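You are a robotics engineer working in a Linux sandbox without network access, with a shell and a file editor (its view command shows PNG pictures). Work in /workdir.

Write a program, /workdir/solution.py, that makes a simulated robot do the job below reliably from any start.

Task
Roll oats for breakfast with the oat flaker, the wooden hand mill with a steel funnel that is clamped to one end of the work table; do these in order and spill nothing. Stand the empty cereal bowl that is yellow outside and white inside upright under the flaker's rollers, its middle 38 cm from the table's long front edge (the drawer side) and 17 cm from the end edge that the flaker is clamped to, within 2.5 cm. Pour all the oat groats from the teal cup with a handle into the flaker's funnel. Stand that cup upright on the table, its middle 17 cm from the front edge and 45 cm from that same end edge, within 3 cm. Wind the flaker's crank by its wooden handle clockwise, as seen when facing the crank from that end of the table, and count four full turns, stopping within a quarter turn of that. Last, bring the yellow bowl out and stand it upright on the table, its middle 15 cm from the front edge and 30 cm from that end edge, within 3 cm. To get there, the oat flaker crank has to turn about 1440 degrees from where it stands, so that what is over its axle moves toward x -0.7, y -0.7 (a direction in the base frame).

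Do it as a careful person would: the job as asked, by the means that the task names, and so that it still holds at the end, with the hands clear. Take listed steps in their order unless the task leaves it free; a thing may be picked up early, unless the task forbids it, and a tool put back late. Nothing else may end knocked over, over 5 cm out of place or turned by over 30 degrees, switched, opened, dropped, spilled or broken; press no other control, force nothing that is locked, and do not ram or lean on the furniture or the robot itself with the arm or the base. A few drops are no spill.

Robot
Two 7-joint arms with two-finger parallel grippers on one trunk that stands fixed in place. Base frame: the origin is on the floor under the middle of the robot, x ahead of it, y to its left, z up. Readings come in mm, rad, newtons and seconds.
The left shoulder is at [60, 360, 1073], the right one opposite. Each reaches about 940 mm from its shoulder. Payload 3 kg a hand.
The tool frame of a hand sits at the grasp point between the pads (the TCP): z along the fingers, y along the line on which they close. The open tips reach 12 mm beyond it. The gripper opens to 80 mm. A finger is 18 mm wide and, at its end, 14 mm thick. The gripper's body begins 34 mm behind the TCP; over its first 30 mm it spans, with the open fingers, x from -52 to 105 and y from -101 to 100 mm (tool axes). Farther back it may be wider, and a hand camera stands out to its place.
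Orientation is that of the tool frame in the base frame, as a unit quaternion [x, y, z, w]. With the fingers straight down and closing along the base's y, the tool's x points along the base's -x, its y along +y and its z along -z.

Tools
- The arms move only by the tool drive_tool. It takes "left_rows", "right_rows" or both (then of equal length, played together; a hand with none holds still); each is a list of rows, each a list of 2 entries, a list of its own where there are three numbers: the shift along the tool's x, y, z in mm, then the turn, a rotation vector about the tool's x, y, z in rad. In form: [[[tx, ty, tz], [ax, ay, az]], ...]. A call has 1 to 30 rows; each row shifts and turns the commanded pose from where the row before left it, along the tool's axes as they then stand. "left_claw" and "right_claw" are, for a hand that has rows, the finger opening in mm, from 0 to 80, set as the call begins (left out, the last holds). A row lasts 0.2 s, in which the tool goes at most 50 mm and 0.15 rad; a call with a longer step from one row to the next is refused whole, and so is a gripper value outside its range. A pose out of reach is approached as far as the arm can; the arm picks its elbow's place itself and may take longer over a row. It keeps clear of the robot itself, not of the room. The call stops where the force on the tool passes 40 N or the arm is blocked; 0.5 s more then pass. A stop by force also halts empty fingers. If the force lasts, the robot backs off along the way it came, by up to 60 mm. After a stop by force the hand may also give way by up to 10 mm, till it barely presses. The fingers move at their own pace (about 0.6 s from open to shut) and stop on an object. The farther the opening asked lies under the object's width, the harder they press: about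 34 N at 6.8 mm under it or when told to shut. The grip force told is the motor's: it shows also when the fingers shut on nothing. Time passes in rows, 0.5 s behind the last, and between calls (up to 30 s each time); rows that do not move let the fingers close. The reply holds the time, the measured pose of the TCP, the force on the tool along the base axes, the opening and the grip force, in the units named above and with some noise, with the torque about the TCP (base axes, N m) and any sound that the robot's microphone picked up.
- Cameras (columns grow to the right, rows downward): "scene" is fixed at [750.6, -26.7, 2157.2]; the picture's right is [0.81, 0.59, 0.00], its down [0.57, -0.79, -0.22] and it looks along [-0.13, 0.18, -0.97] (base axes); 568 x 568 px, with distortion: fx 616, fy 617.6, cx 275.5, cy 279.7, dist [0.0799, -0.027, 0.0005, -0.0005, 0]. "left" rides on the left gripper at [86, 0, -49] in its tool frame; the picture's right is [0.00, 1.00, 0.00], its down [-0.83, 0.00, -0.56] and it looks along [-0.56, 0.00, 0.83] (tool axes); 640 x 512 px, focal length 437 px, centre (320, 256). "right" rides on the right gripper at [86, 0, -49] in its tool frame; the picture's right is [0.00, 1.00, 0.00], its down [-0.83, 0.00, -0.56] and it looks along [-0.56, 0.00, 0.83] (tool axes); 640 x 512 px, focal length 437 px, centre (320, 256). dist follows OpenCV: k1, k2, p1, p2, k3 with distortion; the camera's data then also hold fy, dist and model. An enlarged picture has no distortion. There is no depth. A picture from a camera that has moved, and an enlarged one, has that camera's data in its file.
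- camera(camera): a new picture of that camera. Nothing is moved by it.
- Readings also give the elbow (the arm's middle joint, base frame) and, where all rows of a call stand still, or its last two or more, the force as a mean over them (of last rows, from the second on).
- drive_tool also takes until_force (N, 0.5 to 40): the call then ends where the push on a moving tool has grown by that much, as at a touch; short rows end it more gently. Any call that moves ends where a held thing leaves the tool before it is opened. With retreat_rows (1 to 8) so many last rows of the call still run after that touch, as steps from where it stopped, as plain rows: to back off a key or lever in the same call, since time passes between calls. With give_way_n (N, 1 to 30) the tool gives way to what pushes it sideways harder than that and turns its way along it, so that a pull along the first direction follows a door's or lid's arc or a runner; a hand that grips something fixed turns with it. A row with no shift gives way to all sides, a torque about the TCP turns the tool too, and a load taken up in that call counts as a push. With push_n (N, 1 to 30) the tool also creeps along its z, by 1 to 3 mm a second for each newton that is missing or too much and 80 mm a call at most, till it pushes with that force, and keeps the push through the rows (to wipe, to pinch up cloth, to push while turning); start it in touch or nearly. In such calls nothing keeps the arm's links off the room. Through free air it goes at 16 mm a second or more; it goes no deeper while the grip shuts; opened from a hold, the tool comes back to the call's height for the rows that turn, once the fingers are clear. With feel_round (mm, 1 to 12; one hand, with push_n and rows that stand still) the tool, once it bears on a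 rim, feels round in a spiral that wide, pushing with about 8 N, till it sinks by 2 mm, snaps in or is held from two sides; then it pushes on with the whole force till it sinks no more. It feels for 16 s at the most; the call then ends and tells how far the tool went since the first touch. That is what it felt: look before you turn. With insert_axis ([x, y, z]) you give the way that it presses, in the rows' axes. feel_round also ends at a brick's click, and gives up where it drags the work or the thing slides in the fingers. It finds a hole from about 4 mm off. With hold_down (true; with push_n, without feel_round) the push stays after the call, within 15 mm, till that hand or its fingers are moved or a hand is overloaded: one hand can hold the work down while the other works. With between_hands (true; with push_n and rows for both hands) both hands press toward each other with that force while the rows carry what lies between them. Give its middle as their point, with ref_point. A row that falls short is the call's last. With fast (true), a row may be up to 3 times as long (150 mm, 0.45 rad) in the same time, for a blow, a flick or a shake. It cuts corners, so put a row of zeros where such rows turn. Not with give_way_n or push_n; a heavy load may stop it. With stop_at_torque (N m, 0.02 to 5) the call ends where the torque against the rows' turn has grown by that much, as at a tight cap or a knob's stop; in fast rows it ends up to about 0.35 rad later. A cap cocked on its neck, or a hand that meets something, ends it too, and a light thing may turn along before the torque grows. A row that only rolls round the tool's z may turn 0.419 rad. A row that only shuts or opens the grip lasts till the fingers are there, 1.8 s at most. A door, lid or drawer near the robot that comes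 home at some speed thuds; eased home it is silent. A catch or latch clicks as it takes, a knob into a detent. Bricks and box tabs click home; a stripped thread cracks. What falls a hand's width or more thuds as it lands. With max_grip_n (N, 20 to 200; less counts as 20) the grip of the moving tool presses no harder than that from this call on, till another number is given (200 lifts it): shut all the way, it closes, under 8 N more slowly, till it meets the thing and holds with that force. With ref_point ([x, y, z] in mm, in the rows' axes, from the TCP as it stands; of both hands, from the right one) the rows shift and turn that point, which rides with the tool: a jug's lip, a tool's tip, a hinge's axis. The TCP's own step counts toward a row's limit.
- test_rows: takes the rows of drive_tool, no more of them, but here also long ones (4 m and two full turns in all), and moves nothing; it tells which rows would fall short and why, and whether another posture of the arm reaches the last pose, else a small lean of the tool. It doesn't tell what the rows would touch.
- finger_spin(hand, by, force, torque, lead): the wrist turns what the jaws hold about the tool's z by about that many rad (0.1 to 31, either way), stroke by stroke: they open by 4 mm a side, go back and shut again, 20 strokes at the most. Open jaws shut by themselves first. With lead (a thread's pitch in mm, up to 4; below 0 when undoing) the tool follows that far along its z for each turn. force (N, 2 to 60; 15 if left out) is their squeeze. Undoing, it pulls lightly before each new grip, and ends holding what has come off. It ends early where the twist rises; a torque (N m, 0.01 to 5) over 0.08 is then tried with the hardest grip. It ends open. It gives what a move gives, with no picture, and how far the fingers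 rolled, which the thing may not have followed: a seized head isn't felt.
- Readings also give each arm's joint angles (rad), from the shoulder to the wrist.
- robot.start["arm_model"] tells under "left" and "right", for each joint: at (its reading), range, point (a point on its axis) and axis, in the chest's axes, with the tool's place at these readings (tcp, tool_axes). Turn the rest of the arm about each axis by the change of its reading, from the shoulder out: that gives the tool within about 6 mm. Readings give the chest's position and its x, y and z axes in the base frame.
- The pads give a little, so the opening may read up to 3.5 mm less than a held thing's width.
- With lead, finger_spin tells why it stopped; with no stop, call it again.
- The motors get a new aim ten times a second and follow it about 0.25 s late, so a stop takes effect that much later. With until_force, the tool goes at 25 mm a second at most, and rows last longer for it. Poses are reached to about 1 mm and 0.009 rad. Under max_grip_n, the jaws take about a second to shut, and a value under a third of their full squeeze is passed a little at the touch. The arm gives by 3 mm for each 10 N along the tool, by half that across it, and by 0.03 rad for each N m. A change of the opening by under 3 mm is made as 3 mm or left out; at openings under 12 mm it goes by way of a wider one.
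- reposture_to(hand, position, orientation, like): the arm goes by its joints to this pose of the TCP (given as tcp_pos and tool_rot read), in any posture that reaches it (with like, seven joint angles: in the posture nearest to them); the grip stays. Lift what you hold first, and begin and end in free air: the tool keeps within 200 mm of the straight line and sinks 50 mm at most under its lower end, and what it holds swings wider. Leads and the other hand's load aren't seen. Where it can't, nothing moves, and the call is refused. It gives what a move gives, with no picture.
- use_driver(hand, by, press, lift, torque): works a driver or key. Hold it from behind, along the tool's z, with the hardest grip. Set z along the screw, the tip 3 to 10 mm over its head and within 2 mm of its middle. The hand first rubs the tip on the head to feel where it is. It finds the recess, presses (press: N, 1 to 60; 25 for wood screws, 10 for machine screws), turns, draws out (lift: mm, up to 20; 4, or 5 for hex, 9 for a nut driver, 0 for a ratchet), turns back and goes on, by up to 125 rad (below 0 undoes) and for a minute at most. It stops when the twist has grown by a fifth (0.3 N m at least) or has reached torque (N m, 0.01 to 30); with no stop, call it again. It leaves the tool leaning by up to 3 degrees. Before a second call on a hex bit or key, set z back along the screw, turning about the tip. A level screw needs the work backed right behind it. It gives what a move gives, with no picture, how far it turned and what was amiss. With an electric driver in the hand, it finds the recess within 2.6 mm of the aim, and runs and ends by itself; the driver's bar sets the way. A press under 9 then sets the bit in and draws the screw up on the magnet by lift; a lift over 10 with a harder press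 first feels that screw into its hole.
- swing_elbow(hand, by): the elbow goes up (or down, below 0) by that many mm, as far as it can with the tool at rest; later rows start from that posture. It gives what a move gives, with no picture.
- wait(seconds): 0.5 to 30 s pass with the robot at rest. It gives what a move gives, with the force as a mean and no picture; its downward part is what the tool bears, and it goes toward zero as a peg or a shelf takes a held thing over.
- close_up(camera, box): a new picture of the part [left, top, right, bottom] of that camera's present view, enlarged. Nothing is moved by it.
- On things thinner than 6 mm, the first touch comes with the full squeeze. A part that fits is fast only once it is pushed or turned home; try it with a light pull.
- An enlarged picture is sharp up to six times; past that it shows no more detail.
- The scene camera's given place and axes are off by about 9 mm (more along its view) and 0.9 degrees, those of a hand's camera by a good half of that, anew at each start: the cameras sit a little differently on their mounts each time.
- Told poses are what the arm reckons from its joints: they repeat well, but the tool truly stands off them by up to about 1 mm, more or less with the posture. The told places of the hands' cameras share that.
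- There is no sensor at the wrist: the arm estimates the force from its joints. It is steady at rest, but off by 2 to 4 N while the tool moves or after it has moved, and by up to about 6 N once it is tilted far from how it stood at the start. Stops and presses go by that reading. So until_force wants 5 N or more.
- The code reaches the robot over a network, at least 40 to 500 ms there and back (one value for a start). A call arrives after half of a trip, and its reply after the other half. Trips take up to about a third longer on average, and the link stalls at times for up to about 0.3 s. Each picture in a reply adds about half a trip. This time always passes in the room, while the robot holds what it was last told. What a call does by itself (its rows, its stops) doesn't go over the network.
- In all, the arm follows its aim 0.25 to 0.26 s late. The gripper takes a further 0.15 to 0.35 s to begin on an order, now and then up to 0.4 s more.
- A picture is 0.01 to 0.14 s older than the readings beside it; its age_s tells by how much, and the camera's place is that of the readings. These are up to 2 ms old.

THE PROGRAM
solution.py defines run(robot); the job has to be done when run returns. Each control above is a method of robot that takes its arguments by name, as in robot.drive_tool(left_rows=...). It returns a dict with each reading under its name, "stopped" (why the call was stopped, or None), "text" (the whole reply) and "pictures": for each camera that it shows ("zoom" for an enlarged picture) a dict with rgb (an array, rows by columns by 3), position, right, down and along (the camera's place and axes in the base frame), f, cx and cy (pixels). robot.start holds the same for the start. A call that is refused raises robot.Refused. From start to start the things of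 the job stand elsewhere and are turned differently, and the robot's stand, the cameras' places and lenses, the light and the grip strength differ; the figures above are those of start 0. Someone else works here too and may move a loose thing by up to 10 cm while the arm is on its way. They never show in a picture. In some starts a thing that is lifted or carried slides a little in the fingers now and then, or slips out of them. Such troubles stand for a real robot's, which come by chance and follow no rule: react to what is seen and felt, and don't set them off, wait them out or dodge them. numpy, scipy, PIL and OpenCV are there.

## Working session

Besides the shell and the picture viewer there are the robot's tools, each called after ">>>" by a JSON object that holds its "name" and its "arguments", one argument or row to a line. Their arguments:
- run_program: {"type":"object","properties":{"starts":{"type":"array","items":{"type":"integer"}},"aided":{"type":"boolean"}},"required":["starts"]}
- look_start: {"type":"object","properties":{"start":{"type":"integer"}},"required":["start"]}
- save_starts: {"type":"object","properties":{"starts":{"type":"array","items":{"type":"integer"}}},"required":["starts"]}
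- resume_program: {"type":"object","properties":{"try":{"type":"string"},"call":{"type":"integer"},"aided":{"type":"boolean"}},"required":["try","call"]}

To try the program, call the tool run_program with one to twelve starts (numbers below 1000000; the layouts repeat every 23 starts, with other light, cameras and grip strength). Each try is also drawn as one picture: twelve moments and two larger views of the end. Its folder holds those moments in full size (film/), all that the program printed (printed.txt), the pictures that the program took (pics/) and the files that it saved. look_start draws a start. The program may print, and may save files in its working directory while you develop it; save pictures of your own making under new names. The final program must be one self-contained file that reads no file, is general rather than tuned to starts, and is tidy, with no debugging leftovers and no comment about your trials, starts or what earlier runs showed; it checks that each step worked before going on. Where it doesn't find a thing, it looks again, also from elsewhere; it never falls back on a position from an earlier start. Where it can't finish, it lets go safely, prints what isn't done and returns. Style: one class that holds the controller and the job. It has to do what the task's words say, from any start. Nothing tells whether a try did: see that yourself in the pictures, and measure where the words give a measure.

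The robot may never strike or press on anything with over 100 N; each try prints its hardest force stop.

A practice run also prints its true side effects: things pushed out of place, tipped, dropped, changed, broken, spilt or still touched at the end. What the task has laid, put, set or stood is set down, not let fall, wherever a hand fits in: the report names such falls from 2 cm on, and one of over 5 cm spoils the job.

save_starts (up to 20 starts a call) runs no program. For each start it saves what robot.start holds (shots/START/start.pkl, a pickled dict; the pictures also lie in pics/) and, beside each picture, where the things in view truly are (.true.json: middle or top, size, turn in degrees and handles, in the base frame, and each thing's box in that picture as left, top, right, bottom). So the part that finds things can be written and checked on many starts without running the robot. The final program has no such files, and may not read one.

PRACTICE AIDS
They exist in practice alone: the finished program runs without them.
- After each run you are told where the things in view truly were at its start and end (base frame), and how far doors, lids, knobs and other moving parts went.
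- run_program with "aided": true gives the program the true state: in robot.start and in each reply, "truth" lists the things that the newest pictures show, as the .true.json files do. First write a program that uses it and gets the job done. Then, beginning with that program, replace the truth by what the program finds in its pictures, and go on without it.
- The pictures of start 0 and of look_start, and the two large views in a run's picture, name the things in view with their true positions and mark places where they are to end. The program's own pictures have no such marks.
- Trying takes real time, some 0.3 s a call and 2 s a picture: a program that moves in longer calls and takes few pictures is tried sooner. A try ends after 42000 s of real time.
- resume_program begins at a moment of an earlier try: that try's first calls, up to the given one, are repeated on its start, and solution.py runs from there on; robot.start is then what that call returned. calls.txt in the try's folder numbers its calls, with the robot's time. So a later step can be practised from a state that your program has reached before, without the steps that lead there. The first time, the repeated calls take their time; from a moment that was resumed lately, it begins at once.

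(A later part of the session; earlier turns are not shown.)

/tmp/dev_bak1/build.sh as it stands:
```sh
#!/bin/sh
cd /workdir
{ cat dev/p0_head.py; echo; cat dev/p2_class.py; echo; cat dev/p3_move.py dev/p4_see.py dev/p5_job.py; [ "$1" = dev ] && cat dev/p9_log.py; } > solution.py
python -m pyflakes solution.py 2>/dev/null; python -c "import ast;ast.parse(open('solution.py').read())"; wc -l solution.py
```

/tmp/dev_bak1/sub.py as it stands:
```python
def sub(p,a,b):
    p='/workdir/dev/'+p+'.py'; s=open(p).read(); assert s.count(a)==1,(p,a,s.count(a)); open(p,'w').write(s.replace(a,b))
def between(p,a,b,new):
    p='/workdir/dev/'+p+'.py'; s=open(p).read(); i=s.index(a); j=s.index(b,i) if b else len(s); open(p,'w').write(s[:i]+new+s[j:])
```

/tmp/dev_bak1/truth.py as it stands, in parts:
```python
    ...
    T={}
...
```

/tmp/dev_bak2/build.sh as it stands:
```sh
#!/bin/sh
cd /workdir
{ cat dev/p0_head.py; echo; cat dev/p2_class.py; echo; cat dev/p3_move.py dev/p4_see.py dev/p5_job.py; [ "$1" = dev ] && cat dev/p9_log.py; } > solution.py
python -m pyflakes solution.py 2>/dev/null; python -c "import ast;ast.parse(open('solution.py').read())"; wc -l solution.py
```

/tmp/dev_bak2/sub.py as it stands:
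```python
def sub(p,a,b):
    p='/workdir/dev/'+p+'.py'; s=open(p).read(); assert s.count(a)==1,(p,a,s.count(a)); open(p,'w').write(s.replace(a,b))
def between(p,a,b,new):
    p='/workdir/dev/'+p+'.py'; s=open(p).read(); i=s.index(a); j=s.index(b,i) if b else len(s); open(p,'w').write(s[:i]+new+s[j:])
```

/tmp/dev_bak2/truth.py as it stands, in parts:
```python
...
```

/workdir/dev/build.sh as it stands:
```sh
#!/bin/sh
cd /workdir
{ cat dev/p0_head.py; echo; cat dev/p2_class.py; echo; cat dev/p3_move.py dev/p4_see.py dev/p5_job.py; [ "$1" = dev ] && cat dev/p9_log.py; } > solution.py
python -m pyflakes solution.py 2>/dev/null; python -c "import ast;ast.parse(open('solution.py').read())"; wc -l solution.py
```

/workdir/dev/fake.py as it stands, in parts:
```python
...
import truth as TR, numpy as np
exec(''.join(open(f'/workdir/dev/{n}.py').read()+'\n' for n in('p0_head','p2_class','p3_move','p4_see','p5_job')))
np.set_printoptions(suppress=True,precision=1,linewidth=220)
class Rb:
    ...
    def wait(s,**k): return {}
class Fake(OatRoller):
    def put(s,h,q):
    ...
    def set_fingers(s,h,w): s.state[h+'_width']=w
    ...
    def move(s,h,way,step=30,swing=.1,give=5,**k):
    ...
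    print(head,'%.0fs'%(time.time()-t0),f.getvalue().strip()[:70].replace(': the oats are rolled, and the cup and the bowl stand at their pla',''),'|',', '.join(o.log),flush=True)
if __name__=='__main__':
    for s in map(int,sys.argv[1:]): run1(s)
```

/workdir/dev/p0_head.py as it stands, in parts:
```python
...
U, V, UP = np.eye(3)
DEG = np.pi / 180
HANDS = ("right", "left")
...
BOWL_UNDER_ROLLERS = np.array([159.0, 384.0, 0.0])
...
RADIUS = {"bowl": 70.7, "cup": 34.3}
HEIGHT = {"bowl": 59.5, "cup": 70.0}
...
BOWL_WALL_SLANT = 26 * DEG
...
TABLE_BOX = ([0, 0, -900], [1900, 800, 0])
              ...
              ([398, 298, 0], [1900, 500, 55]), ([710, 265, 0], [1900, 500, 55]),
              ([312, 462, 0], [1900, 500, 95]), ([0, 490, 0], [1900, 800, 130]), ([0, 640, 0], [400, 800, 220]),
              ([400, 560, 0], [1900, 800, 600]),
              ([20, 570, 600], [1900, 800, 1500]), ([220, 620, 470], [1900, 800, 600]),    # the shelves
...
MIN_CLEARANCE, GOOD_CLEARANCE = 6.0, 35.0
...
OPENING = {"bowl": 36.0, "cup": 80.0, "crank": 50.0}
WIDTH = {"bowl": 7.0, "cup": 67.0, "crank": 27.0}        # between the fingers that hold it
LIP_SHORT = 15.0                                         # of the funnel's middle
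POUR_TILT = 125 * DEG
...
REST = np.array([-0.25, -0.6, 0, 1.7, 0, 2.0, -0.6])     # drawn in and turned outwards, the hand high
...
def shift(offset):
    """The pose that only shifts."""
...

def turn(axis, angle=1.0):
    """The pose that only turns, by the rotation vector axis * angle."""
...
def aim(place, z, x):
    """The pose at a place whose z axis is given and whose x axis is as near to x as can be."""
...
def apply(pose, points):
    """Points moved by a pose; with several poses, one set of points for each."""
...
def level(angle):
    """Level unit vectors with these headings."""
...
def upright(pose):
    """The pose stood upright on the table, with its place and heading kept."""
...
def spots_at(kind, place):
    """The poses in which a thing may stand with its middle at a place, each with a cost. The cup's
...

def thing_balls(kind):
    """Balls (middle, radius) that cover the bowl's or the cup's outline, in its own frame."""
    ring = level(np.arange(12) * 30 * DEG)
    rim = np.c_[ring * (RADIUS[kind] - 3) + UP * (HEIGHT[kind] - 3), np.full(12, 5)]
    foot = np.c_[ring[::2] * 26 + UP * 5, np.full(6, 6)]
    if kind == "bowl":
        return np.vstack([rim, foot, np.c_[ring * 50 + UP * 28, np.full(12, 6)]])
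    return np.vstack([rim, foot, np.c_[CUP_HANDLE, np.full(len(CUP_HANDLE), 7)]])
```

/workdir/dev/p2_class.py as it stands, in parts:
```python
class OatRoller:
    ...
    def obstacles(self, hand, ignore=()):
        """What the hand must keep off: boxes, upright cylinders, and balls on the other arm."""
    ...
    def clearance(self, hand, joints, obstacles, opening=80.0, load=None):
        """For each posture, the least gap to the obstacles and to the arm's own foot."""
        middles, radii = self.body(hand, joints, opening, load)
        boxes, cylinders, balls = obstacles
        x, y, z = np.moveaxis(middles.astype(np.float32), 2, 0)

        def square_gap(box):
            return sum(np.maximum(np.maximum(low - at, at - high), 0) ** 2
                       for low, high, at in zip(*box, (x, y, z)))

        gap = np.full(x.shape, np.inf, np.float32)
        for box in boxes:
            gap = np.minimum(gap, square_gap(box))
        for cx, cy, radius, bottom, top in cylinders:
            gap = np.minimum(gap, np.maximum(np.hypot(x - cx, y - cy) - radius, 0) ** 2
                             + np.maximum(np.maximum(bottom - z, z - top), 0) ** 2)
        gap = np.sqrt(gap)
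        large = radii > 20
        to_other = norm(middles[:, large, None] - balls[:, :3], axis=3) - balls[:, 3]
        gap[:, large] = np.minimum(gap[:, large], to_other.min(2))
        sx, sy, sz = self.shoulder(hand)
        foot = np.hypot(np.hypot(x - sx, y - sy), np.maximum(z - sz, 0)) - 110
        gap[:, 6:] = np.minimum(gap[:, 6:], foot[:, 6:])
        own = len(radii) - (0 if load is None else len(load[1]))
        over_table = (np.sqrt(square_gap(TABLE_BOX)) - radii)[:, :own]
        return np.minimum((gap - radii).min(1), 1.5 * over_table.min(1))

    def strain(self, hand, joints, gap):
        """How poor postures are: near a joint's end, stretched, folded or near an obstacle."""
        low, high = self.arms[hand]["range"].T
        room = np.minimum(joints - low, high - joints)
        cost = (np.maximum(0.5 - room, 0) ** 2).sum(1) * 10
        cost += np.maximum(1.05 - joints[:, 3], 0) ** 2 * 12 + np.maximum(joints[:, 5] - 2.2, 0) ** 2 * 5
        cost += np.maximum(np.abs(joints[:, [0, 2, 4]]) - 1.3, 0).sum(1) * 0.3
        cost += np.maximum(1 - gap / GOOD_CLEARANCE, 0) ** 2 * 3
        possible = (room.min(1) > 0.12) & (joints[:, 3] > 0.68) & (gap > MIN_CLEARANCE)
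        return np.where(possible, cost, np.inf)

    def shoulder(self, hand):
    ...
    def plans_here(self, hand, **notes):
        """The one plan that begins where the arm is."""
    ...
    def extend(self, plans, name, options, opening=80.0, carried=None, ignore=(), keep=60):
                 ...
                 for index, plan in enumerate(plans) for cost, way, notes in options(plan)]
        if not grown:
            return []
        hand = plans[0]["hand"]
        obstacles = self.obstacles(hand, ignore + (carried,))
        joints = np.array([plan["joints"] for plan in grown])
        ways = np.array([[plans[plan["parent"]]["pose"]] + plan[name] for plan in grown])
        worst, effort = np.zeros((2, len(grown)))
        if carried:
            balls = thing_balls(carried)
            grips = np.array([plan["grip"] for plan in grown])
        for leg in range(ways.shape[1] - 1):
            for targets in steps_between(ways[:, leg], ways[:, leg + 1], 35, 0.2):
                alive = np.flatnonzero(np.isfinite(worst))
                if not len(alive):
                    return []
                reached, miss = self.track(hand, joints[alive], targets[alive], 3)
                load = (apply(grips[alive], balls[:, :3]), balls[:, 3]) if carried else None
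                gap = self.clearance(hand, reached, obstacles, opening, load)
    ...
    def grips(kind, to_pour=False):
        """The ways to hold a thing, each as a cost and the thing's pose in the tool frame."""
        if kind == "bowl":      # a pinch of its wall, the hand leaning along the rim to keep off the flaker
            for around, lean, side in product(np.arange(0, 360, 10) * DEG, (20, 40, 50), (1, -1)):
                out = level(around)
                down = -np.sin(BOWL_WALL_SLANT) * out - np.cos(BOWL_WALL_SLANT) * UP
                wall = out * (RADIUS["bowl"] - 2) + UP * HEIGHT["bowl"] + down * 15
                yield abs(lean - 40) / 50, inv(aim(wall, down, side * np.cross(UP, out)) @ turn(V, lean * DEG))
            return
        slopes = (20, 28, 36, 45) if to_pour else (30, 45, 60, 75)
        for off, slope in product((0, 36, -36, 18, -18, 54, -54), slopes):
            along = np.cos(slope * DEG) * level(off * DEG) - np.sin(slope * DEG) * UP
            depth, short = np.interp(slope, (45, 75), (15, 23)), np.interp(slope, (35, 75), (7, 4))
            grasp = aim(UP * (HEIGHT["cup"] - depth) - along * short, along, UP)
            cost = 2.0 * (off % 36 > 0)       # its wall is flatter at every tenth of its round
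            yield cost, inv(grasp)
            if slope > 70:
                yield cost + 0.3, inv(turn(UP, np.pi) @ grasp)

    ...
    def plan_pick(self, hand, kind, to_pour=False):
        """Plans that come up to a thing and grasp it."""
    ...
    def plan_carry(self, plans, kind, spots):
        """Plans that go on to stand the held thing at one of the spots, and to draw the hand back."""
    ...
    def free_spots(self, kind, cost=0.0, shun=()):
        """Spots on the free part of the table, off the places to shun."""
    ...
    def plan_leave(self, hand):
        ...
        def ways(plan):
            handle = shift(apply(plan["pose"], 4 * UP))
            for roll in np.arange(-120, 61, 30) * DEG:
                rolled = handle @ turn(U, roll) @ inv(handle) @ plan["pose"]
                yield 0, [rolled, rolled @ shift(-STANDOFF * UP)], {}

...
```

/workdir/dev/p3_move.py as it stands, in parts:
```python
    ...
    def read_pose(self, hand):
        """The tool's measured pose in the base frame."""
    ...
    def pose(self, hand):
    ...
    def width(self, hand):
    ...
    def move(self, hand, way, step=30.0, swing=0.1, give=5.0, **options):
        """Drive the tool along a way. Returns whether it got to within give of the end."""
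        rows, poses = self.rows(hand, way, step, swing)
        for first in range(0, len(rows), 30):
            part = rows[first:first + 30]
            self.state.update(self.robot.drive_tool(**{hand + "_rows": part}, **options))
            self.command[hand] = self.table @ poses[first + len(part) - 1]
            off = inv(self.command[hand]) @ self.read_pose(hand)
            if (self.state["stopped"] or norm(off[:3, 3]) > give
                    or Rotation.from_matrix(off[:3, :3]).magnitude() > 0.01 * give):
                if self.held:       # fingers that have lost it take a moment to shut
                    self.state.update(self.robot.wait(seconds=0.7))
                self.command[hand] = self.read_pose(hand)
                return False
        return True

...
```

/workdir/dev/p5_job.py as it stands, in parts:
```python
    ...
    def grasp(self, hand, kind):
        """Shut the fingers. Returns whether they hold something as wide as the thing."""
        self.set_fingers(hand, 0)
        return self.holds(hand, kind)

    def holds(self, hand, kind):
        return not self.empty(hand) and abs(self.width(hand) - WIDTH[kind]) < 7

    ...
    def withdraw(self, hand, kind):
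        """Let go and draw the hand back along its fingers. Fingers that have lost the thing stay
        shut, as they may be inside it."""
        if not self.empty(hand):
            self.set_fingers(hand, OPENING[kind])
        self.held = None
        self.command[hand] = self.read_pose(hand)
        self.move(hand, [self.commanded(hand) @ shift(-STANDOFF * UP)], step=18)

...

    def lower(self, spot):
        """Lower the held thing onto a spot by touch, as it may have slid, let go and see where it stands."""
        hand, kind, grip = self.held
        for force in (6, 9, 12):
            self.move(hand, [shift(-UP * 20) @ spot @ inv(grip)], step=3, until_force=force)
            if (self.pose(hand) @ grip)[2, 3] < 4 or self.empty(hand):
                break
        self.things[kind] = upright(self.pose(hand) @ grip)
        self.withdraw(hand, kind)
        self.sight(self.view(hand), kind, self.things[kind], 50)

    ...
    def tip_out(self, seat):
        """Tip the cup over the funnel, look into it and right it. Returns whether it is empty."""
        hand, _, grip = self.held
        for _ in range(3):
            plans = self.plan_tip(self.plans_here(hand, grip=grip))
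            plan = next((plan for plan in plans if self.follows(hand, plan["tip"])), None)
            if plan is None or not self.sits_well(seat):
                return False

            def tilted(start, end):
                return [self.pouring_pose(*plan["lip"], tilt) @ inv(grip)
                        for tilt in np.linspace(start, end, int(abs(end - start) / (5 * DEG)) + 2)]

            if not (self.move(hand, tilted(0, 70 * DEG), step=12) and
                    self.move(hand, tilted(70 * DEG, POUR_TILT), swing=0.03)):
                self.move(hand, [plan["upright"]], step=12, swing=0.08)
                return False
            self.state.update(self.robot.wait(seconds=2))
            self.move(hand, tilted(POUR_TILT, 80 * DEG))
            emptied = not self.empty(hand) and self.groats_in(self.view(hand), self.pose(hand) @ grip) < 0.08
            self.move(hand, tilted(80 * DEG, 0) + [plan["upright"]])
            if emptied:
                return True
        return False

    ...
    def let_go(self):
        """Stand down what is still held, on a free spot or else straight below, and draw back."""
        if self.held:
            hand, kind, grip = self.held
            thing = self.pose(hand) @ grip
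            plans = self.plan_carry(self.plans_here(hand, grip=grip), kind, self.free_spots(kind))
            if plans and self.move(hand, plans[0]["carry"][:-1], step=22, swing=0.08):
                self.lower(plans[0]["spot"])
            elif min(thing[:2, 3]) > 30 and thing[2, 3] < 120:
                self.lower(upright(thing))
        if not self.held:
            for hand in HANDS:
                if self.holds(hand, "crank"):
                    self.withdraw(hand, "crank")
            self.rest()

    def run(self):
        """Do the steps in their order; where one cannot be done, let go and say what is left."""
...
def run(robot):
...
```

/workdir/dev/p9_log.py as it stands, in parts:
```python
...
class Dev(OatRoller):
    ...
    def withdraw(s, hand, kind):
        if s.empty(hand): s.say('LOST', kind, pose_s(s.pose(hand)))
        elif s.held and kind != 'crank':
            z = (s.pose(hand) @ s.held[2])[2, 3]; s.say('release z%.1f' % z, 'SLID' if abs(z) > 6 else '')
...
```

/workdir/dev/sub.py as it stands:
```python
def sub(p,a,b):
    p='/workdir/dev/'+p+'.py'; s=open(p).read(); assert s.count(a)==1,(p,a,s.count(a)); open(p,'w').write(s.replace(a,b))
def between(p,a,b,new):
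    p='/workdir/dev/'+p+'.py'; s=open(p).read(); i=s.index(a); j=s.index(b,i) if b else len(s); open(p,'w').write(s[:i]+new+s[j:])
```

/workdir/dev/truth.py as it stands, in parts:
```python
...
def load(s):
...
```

```bash
cd /workdir; rm -rf /tmp/dev_bak3; cp -r dev /tmp/dev_bak3; cat > /tmp/e.py <<'E'
exec(open('/workdir/dev/sub.py').read())
sub('p3_move','''                if self.held:       # fingers that have lost it take a moment to shut
                    self.state.update(self.robot.wait(seconds=0.7))
''','')
sub('p0_head','''              ([312, 462, 0], [1900, 500, 95]), ([0, 490, 0], [1900, 800, 130]), ([0, 640, 0], [400, 800, 220]),
''','''              ([312, 462, 0], [1900, 800, 130]), ([0, 515, 0], [400, 800, 130]), ([0, 640, 0], [400, 800, 220]),
''')
sub('p0_head','''LIP_SHORT = 15.0''','''SHUT = {"bowl": 0.0, "cup": 57.0, "crank": 0.0}          # the full squeeze, without crossing a lost cup's rim
LIP_SHORT = 15.0''')
sub('p0_head','''def thing_balls(kind):''','''def distances(points, boxes, cylinders=()):
    """From each point to the nearest of these boxes and upright cylinders."""
    x, y, z = np.moveaxis(points.astype(np.float32), -1, 0)
    square = np.full(x.shape, np.inf, np.float32)
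    for box in boxes:
        square = np.minimum(square, sum(np.maximum(np.maximum(low - at, at - high), 0) ** 2
                                        for low, high, at in zip(*box, (x, y, z))))
    for cx, cy, radius, bottom, top in cylinders:
        square = np.minimum(square, np.maximum(np.hypot(x - cx, y - cy) - radius, 0) ** 2
                            + np.maximum(np.maximum(bottom - z, z - top), 0) ** 2)
    return np.sqrt(square)


def thing_balls(kind):''')
between('p2_class','''        x, y, z = np.moveaxis(middles.astype''','''    def strain(''','''        gap = distances(middles, boxes, cylinders)
        large = radii > 20
        to_other = norm(middles[:, large, None] - balls[:, :3], axis=3) - balls[:, 3]
        gap[:, large] = np.minimum(gap[:, large], to_other.min(2))
        sx, sy, sz = self.shoulder(hand)
        gap[:, 6:] = np.minimum(gap[:, 6:], distances(middles[:, 6:], (), [(sx, sy, 0, -900, sz)]) - 110)
        own = len(radii) - (0 if load is None else len(load[1]))
        over_table = distances(middles[:, :own], [TABLE_BOX]) - radii[:own]
        return np.minimum((gap - radii).min(1), 1.5 * over_table.min(1))

''')
sub('p2_class','''        if carried:
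            balls = thing_balls(carried)
''','''        if carried:         # a side on which it already stands close to something must not keep it there
            balls = thing_balls(carried)
            room = distances(apply(self.things[carried], balls[:, :3]), *obstacles[:2]) - balls[:, 3]
            balls = balls[room > min(MIN_CLEARANCE + 3, np.median(room) - 1)]
''')
sub('p2_class','''                yield 0, [rolled, rolled @ shift''','''                yield abs(roll) / 2, [rolled, rolled @ shift''')
between('p5_job','''        self.set_fingers(hand, 0)
        return self.holds''','''        self.held = None
        self.command[hand] = self.read_pose(hand)
        self.move(hand, [self.commanded''','''        self.set_fingers(hand, SHUT[kind])
        return self.holds(hand, kind)

    def holds(self, hand, kind):
        return not self.empty(hand, kind) and abs(self.width(hand) - WIDTH[kind]) < 7

    def empty(self, hand, kind):
        """Whether the fingers have shut on nothing."""
        return self.width(hand) < SHUT[kind] + 1.2

    def withdraw(self, hand, kind):
        """Let go and draw the hand back along its fingers. Fingers that have lost the thing stay
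        as they are, as they may be inside it."""
        if not self.empty(hand, kind):
            self.set_fingers(hand, OPENING[kind])
''')
s=open('/workdir/dev/p5_job.py').read()
s=s.replace('emptied = not self.empty(hand) and','emptied = self.holds(hand, "cup") and').replace('self.empty(hand)','self.empty(hand, kind)')
open('/workdir/dev/p5_job.py','w').write(s)
s=open('/workdir/dev/p9_log.py').read().replace('s.empty(hand)','s.empty(hand, kind)'); open('/workdir/dev/p9_log.py','w').write(s)
E
python /tmp/e.py; grep -n "empty(" dev/p5_job.py; sh dev/build.sh dev; awk 'length>115{print FILENAME": "FNR": "length}' dev/p[0-5]*.py
cat > /tmp/a.py <<'E'
import sys; sys.argv=['x']
exec(open('/workdir/dev/fake.py').read())
def case(layout,bowl,cup,h=90):
    d,t=TR.load(layout); r=Rb(); r.start=d; o=Fake(r); o.rng=np.random.default_rng(1)
    o.table=shift(t['corner'])@turn(UP,-45*DEG)
    o.true={'bowl':shift([*bowl,0]),'cup':shift([*cup,0])@turn(UP,h*DEG)}
    import io,contextlib; f=io.StringIO(); t0=time.time()
    with contextlib.redirect_stdout(f): o.run()
    print(layout,bowl,cup,'%.0fs'%(time.time()-t0),f.getvalue()[:50].strip(),'|',', '.join(o.log),flush=True)
import os
C=[(15,(231,430),(307,273)),(7,(343,170),(513,229)),(21,(193,184),(564,230)),(0,(240,445),(380,27)),(4,(130,460),(451,90)),(15,(150,470),(307,273)),
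   (15,(100,390),(307,273)),(0,(250,350),(450,170)),(14,(100,400),(350,220)),(9,(170,200),(278,205)),(4,(255,390),(440,170)),(3,(160,290),(440,170))]
for c in C[int(os.environ['K'])::2]: case(*c)
E
export OMP_NUM_THREADS=1; (K=0 timeout 560 python /tmp/a.py > /tmp/f1.txt 2>&1 & K=1 timeout 560 python /tmp/a.py > /tmp/f2.txt 2>&1; wait); cat /tmp/f1.txt /tmp/f2.txt
```

```text
101:        return not self.empty(hand, kind) and abs(self.width(hand) - WIDTH[kind]) < 7
103:    def empty(self, hand, kind):
110:        if not self.empty(hand, kind):
142:        if self.empty(hand, kind):
150:            if self.empty(hand, kind):
154:            if plans and self.move(hand, plans[0]["carry"][:-1], step=22, swing=0.08) and not self.empty(hand, kind):
163:            if (self.pose(hand) @ grip)[2, 3] < 4 or self.empty(hand, kind):
1496 solution.py
dev/p5_job.py: 154: 117
15 (231, 430) (307, 273) 52s Done: the oats are rolled, and the cup and the bow | tran NONE, tran r0.3, tran r3.5, pour r4.2, wind r8.9, tran r0.8
21 (193, 184) (564, 230) 53s Done: the oats are rolled, and the cup and the bow | tran r0.7, pour r5.4, tran r4.2, pour r3.9, wind l2.7, tran r0.8
4 (130, 460) (451, 90) 1s Stopped: the bowl could not be brought to its plac | tran NONE, tran NONE
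15 (100, 390) (307, 273) 2s Stopped: the bowl could not be brought to its plac | tran NONE, tran NONE
14 (100, 400) (350, 220) 1s Stopped: the bowl could not be brought to its plac | tran NONE, tran NONE
4 (255, 390) (440, 170) 50s Done: the oats are rolled, and the cup and the bow | tran r2.1, pour r6.3, tran r3.1, pour l4.6, tran r0.2, wind l2.5, tran r1.0
7 (343, 170) (513, 229) 33s Done: the oats are rolled, and the cup and the bow | tran r0.7, pour r3.6, wind l4.2, tran r0.8
0 (240, 445) (380, 27) 1s Stopped: the bowl could not be brought to its plac | tran NONE, tran NONE
15 (150, 470) (307, 273) 2s Stopped: the bowl could not be brought to its plac | tran NONE, tran NONE
0 (250, 350) (450, 170) 39s Done: the oats are rolled, and the cup and the bow | tran r1.6, pour NONE, tran r2.5, pour l3.9, wind l2.6, tran r2.2
9 (170, 200) (278, 205) 32s Done: the oats are rolled, and the cup and the bow | tran r1.6, pour r3.2, wind l4.2, tran r0.8
3 (160, 290) (440, 170) 36s Done: the oats are rolled, and the cup and the bow | tran r0.7, pour r4.2, wind l4.7, tran r0.8
```

```bash
cd /workdir; cat > dev/off19.py <<'E'
import sys,os; sys.argv=['x']
exec(open('/workdir/dev/fake.py').read())
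def mk(layout):
    d,t=TR.load(layout); r=Rb(); r.start=d; o=Fake(r); o.log=[]
    o.table=shift(t['corner'])@turn(UP,-45*DEG)
    for h in HANDS: o.put(h,REST.copy())
    o.things={'cup':shift([440,170,0])}; return o
def fmap(layout,grips=None,mode='pick'):
    o=mk(layout)
    if grips: o.grips=grips
    print('layout',layout,mode,'u=',list(range(100,261,20)))
    for v in range(480,339,-20):
        row=''
        for u in range(100,261,20):
            if np.hypot(u-159,v-384)>105: row+='      '; continue
            o.things['bowl']=shift([u,v,0]); s='   -  '
            for h in HANDS:
                P=o.plan_pick(h,'bowl')
                if P and mode!='pick': P=o.plan_carry(P[:40],'bowl',spots_at('bowl',BOWL_UNDER_ROLLERS)[::2]+o.free_spots('bowl',1)[::2])
                if P: s=' %s%4.1f'%(h[0],P[0]['cost']); break
            row+=s
        print(v,row,flush=True)
def wide(kind,to_pour=False):
    for around, lean, side in product(np.arange(0, 360, 10) * DEG, (0,20, 40, 50,60,70), (1, -1)):
        out = level(around)
        down = -np.sin(BOWL_WALL_SLANT) * out - np.cos(BOWL_WALL_SLANT) * UP
        wall = out * (RADIUS["bowl"] - 2) + UP * HEIGHT["bowl"] + down * 15
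        yield abs(lean - 40) / 50, inv(aim(wall, down, side * np.cross(UP, out)) @ turn(V, lean * DEG))
if __name__=='__main__':
    k=int(os.environ['K'])
    for L in (15,0): fmap(L,wide if k else None)
E
export OMP_NUM_THREADS=1; (K=0 timeout 560 python dev/off19.py > /tmp/f1.txt 2>&1 & K=1 timeout 560 python dev/off19.py > /tmp/f2.txt 2>&1; wait); cat /tmp/f1.txt /tmp/f2.txt
```

```text
layout 15 pick u= [100, 120, 140, 160, 180, 200, 220, 240, 260]
480          -     -     -     -   r 1.7                  
460    -     -     -   r 2.6 r 1.2 r 0.8 r 0.8            
440    -     -     -   r 0.9 r 0.6 r 0.5 r 0.5 r 0.6      
420    -     -   r 1.3 r 0.5 r 0.2 r 0.2 r 0.2 r 0.3      
400    -     -   r 1.2 r 0.4 r 0.2 r 0.2 r 0.2 r 0.2 r 0.2
380    -     -   r 1.2 r 0.4 r 0.2 r 0.2 r 0.2 r 0.2 r 0.3
360  r 1.8 r 1.7 r 1.2 r 0.3 r 0.2 r 0.2 r 0.2 r 0.2 r 0.3
340  r 0.9 r 1.0 r 0.7 r 0.3 r 0.2 r 0.2 r 0.2 r 0.2      
layout 0 pick u= [100, 120, 140, 160, 180, 200, 220, 240, 260]
480          -     -     -     -     -                    
460    -     -     -     -     -     -     -              
440    -     -     -     -   l 2.4 l 2.3 l 2.3 l 2.6      
420    -     -     -   l 2.8 l 1.8 l 1.0 l 1.0 l 1.1      
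400    -     -     -   r 2.2 r 2.7 l 0.5 r 2.2 r 2.2 r 3.0
380    -     -   r 1.7 r 0.9 r 0.6 r 0.7 r 0.5 r 0.4 r 0.4
360  r 1.7 r 1.8 r 1.2 r 0.4 r 0.3 r 0.3 r 0.3 r 0.3 r 0.3
340  r 0.7 r 0.7 r 0.7 r 0.3 r 0.3 r 0.3 r 0.3 r 0.3      
layout 15 pick u= [100, 120, 140, 160, 180, 200, 220, 240, 260]
480          -     -   r 2.9 r 2.2 r 1.7                  
460    -     -     -   r 2.6 r 1.2 r 0.8 r 0.8            
440    -     -     -   r 0.9 r 0.6 r 0.5 r 0.5 r 0.6      
420    -   r 2.1 r 1.3 r 0.5 r 0.2 r 0.2 r 0.2 r 0.3      
400    -   r 2.1 r 1.2 r 0.4 r 0.2 r 0.2 r 0.2 r 0.2 r 0.2
380  r 2.6 r 2.1 r 1.2 r 0.4 r 0.2 r 0.2 r 0.2 r 0.2 r 0.3
360  r 1.8 r 1.7 r 1.2 r 0.3 r 0.2 r 0.2 r 0.2 r 0.2 r 0.3
340  r 0.9 r 1.0 r 0.7 r 0.3 r 0.2 r 0.2 r 0.2 r 0.2      
layout 0 pick u= [100, 120, 140, 160, 180, 200, 220, 240, 260]
480          -     -     -     -     -                    
460    -     -     -     -     -     -     -              
440    -     -     -     -   l 2.2 l 2.3 l 2.3 l 2.2      
420    -     -     -   l 2.8 l 1.8 l 1.0 l 1.0 l 1.1      
400    -     -   r 2.5 r 2.2 r 2.7 r 3.2 r 2.2 r 2.2 r 3.0
380  r 3.2 r 2.2 r 1.7 r 0.9 r 0.6 r 0.7 r 0.5 r 0.4 r 0.4
360  r 1.7 r 1.8 r 1.2 r 0.4 r 0.3 r 0.3 r 0.3 r 0.3 r 0.3
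340  r 0.7 r 0.7 r 0.7 r 0.3 r 0.3 r 0.3 r 0.3 r 0.3      
```

```bash
cd /workdir; cat > /tmp/e.py <<'E'
exec(open('/workdir/dev/sub.py').read())
sub('p2_class','''            for around, lean, side in product(np.arange(0, 360, 10) * DEG, (20, 40, 50), (1, -1)):
''','''            leans = (0.4, 20), (0, 40), (0.2, 50), (3, 67)
            for around, (cost, lean), side in product(np.arange(0, 360, 10) * DEG, leans, (1, -1)):
''')
sub('p2_class','yield abs(lean - 40) / 50, inv(','yield cost, inv(')
sub('p5_job','''            if plans and self.move(hand, plans[0]["carry"][:-1], step=22, swing=0.08) and not self.empty(hand, kind):
                return self.lower(plans[0]["spot"])
        raise''','''            if plans and self.carry(plans[0]):
                return
        raise''')
sub('p5_job','''    def lower(self, spot):''','''    def carry(self, plan):
        """Carry the held thing as planned and stand it down. Returns whether it got there."""
        hand, kind, _ = self.held
        there = self.move(hand, plan["carry"][:-1], step=22, swing=0.08) and not self.empty(hand, kind)
        if there:
            self.lower(plan["spot"])
        return there

    def lower(self, spot):''')
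between('p5_job','''            thing = self.pose(hand) @ grip
            plans = self.plan_carry(self.plans_here''','''        if not self.held:
            for hand in HANDS:''','''            plans = self.plan_carry(self.plans_here(hand, grip=grip), kind, self.free_spots(kind))
            if not (plans and self.carry(plans[0])):
                thing = self.pose(hand) @ grip
                if self.empty(hand, kind):
                    self.withdraw(hand, kind)
                elif min(thing[:2, 3]) > 30 and thing[2, 3] < 120:
                    self.lower(upright(thing))
''')
E
python /tmp/e.py; sh dev/build.sh dev
cat > /tmp/a.py <<'E'
import os
src=open('/workdir/dev/off19.py').read().split("if __name__=='__main__':\n    k=")[0]
__name__='x'; exec(src)
for L in [(15,14),(0,4)][int(os.environ['K'])]: fmap(L,None,'carry')
E
export OMP_NUM_THREADS=1; (K=0 timeout 570 python /tmp/a.py > /tmp/f1.txt 2>&1 & K=1 timeout 570 python /tmp/a.py > /tmp/f2.txt 2>&1; wait); cat /tmp/f1.txt /tmp/f2.txt
```

```text
1506 solution.py
layout 15 carry u= [100, 120, 140, 160, 180, 200, 220, 240, 260]
480          -     -     -     -   r 3.0                  
460    -     -     -   r 4.4 r 2.3 r 2.4 r 2.4            
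440    -     -     -   r 2.3 r 2.1 r 1.9 r 2.2 r 2.2      
420    -     -   r 2.8 r 1.1 r 0.8 r 0.7 r 0.7 r 1.8      
400    -     -   r 2.8 r 0.8 r 0.7 r 0.7 r 0.7 r 0.7 r 1.4
380    -     -   r 2.8 r 0.8 r 0.7 r 0.7 r 0.7 r 0.7 r 0.7
360  r 6.0 r 5.9 r 2.7 r 0.8 r 0.7 r 0.7 r 0.7 r 0.7 r 0.7
340  r 3.6 r 3.0 r 2.2 r 0.7 r 0.7 r 0.7 r 0.7 r 0.7      
layout 14 carry u= [100, 120, 140, 160, 180, 200, 220, 240, 260]
480          -     -     -     -     -                    
460    -     -     -     -     -     -     -              
440    -     -     -     -     -     -   l 3.8 l 4.2      
420    -     -     -   l 4.5 l 4.4 l 2.8 l 2.4 l 3.7      
400    -     -     -   r 3.6 r 3.3 r 3.6 r 3.2 r 2.6 r 3.5
380    -     -   r 5.8 r 1.7 r 1.4 r 1.4 r 1.5 r 1.6 r 1.7
360  r 5.3 r 5.5 r 2.7 r 1.4 r 1.4 r 1.4 r 1.4 r 1.4 r 1.4
340  r 3.0 r 2.6 r 2.0 r 1.4 r 1.4 r 1.4 r 1.4 r 1.4      
layout 0 carry u= [100, 120, 140, 160, 180, 200, 220, 240, 260]
480          -     -     -     -     -                    
460    -     -     -     -     -     -     -              
440    -     -     -     -     -     -   l 5.8   -        
420    -     -     -     -     -   l 2.9 l 3.3 l 3.9      
400    -     -     -   r 4.4 r 4.8 l 2.3 r 5.0 r 4.6 r 6.8
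380    -     -     -   r 2.0 r 1.8 r 2.1 r 2.1 r 1.7 r 2.0
360  r 6.1 r 6.9 r 2.8 r 1.7 r 1.5 r 1.5 r 1.5 r 1.5 r 1.5
340  r 3.0 r 2.6 r 2.0 r 1.5 r 1.5 r 1.5 r 1.5 r 1.5      
layout 4 carry u= [100, 120, 140, 160, 180, 200, 220, 240, 260]
480          -     -     -     -     -                    
460    -     -     -     -     -     -     -              
440    -     -     -     -     -   r 7.8 r 6.0 r 4.9      
420    -     -     -     -     -   r 3.7 r 2.5 r 3.3      
400    -     -   r 5.0 r 1.2 r 1.6 r 2.0 r 1.8 r 1.7 r 2.6
380    -     -   r 3.3 r 0.9 r 0.8 r 1.0 r 1.3 r 1.3 r 1.6
360  r 5.7 r 6.1 r 2.7 r 0.8 r 0.8 r 0.8 r 0.8 r 1.3 r 1.3
340  r 3.0 r 2.8 r 2.0 r 0.8 r 0.8 r 0.8 r 0.8 r 0.8      
```

```bash
cd /workdir; cat > /tmp/a.py <<'E'
import os
src=open('/workdir/dev/off19.py').read().split("if __name__=='__main__':\n    k=")[0]
__name__='x'; exec(src)
K=int(os.environ['K'])
for L in [(0,14,16),(4,2,6)][K]:
    o=mk(L)
    for uv in [(110,385),(120,420),(140,440),(160,440),(180,440),(200,450),(160,460),(230,445)]:
        o.things['bowl']=shift([*uv,0]); row=''
        for CARRY_HEIGHT in (35,14):
            ROUTES=((0, CARRY_HEIGHT, 0), (0.2, CARRY_HEIGHT, 80), (0.2, CARRY_HEIGHT, -80),(2.5, 110, 0))
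            s='    -   '
            for h in HANDS:
                P=o.plan_pick(h,'bowl')
                if P: s='  pick  '; P=o.plan_carry(P[::2],'bowl',spots_at('bowl',BOWL_UNDER_ROLLERS)+o.free_spots('bowl',1)[::2]+spots_at('bowl',np.array([230,370.,0])))
                if P: s='  %s%4.1f '%(h[0],P[0]['cost']); break
            row+=s
        print(L,uv,row,flush=True)
E
export OMP_NUM_THREADS=1; (K=0 timeout 570 python /tmp/a.py > /tmp/f1.txt 2>&1 & K=1 timeout 570 python /tmp/a.py > /tmp/f2.txt 2>&1; wait); cat /tmp/f1.txt /tmp/f2.txt
```

```text
0 (110, 385)     -       -   
0 (120, 420)     -       -   
0 (140, 440)     -       -   
0 (160, 440)     -       -   
0 (180, 440)   pick    l 4.9 
0 (200, 450)     -       -   
0 (160, 460)     -       -   
0 (230, 445)     -       -   
14 (110, 385)     -       -   
14 (120, 420)     -       -   
14 (140, 440)     -       -   
14 (160, 440)     -       -   
14 (180, 440)   pick    l 3.9 
14 (200, 450)     -       -   
14 (160, 460)     -       -   
14 (230, 445)   l 2.4   l 2.4 
16 (110, 385)     -       -   
16 (120, 420)     -       -   
16 (140, 440)     -       -   
16 (160, 440)   pick    pick  
16 (180, 440)   pick    r 4.4 
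16 (200, 450)   r 2.5   r 2.5 
16 (160, 460)     -       -   
16 (230, 445)   r 1.7   r 1.7 
4 (110, 385)     -       -   
4 (120, 420)     -       -   
4 (140, 440)     -       -   
4 (160, 440)     -       -   
4 (180, 440)     -       -   
4 (200, 450)     -       -   
4 (160, 460)     -       -   
4 (230, 445)   r 5.3   r 5.4 
2 (110, 385)     -       -   
2 (120, 420)     -       -   
2 (140, 440)     -       -   
2 (160, 440)   r 4.8   r 4.8 
2 (180, 440)   r 4.6   r 4.5 
2 (200, 450)   r 2.4   r 2.4 
2 (160, 460)     -       -   
2 (230, 445)   r 1.7   r 1.7 
6 (110, 385)     -       -   
6 (120, 420)     -       -   
6 (140, 440)     -       -   
6 (160, 440)     -       -   
6 (180, 440)   pick    r 4.8 
6 (200, 450)   r 2.4   r 2.4 
6 (160, 460)     -       -   
6 (230, 445)   r 1.7   r 1.7 
```

```bash
cd /workdir; cat > /tmp/e.py <<'E'
exec(open('/workdir/dev/sub.py').read())
sub('p2_class','''            leans = (0.4, 20), (0, 40), (0.2, 50), (3, 67)
            for around, (cost, lean), side in product(np.arange(0, 360, 10) * DEG, leans, (1, -1)):
''','''            for around, lean, side in product(np.arange(0, 360, 10) * DEG, (20, 40, 50), (1, -1)):
''')
sub('p2_class','yield cost, inv(aim(wall','yield abs(lean - 40) / 50, inv(aim(wall')
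E
python /tmp/e.py; sh dev/build.sh dev; awk 'length>115{print FILENAME": "FNR": "length}' dev/p[0-5]*.py; sed -n '/def let_go/,/def run/p' dev/p5_job.py
```

```text
1505 solution.py
    def let_go(self):
        """Stand down what is still held, on a free spot or else straight below, and draw back."""
        if self.held:
            hand, kind, grip = self.held
            plans = self.plan_carry(self.plans_here(hand, grip=grip), kind, self.free_spots(kind))
            if not (plans and self.carry(plans[0])):
                thing = self.pose(hand) @ grip
                if self.empty(hand, kind):
                    self.withdraw(hand, kind)
                elif min(thing[:2, 3]) > 30 and thing[2, 3] < 120:
                    self.lower(upright(thing))
        if not self.held:
            for hand in HANDS:
                if self.holds(hand, "crank"):
                    self.withdraw(hand, "crank")
            self.rest()

    def run(self):
```

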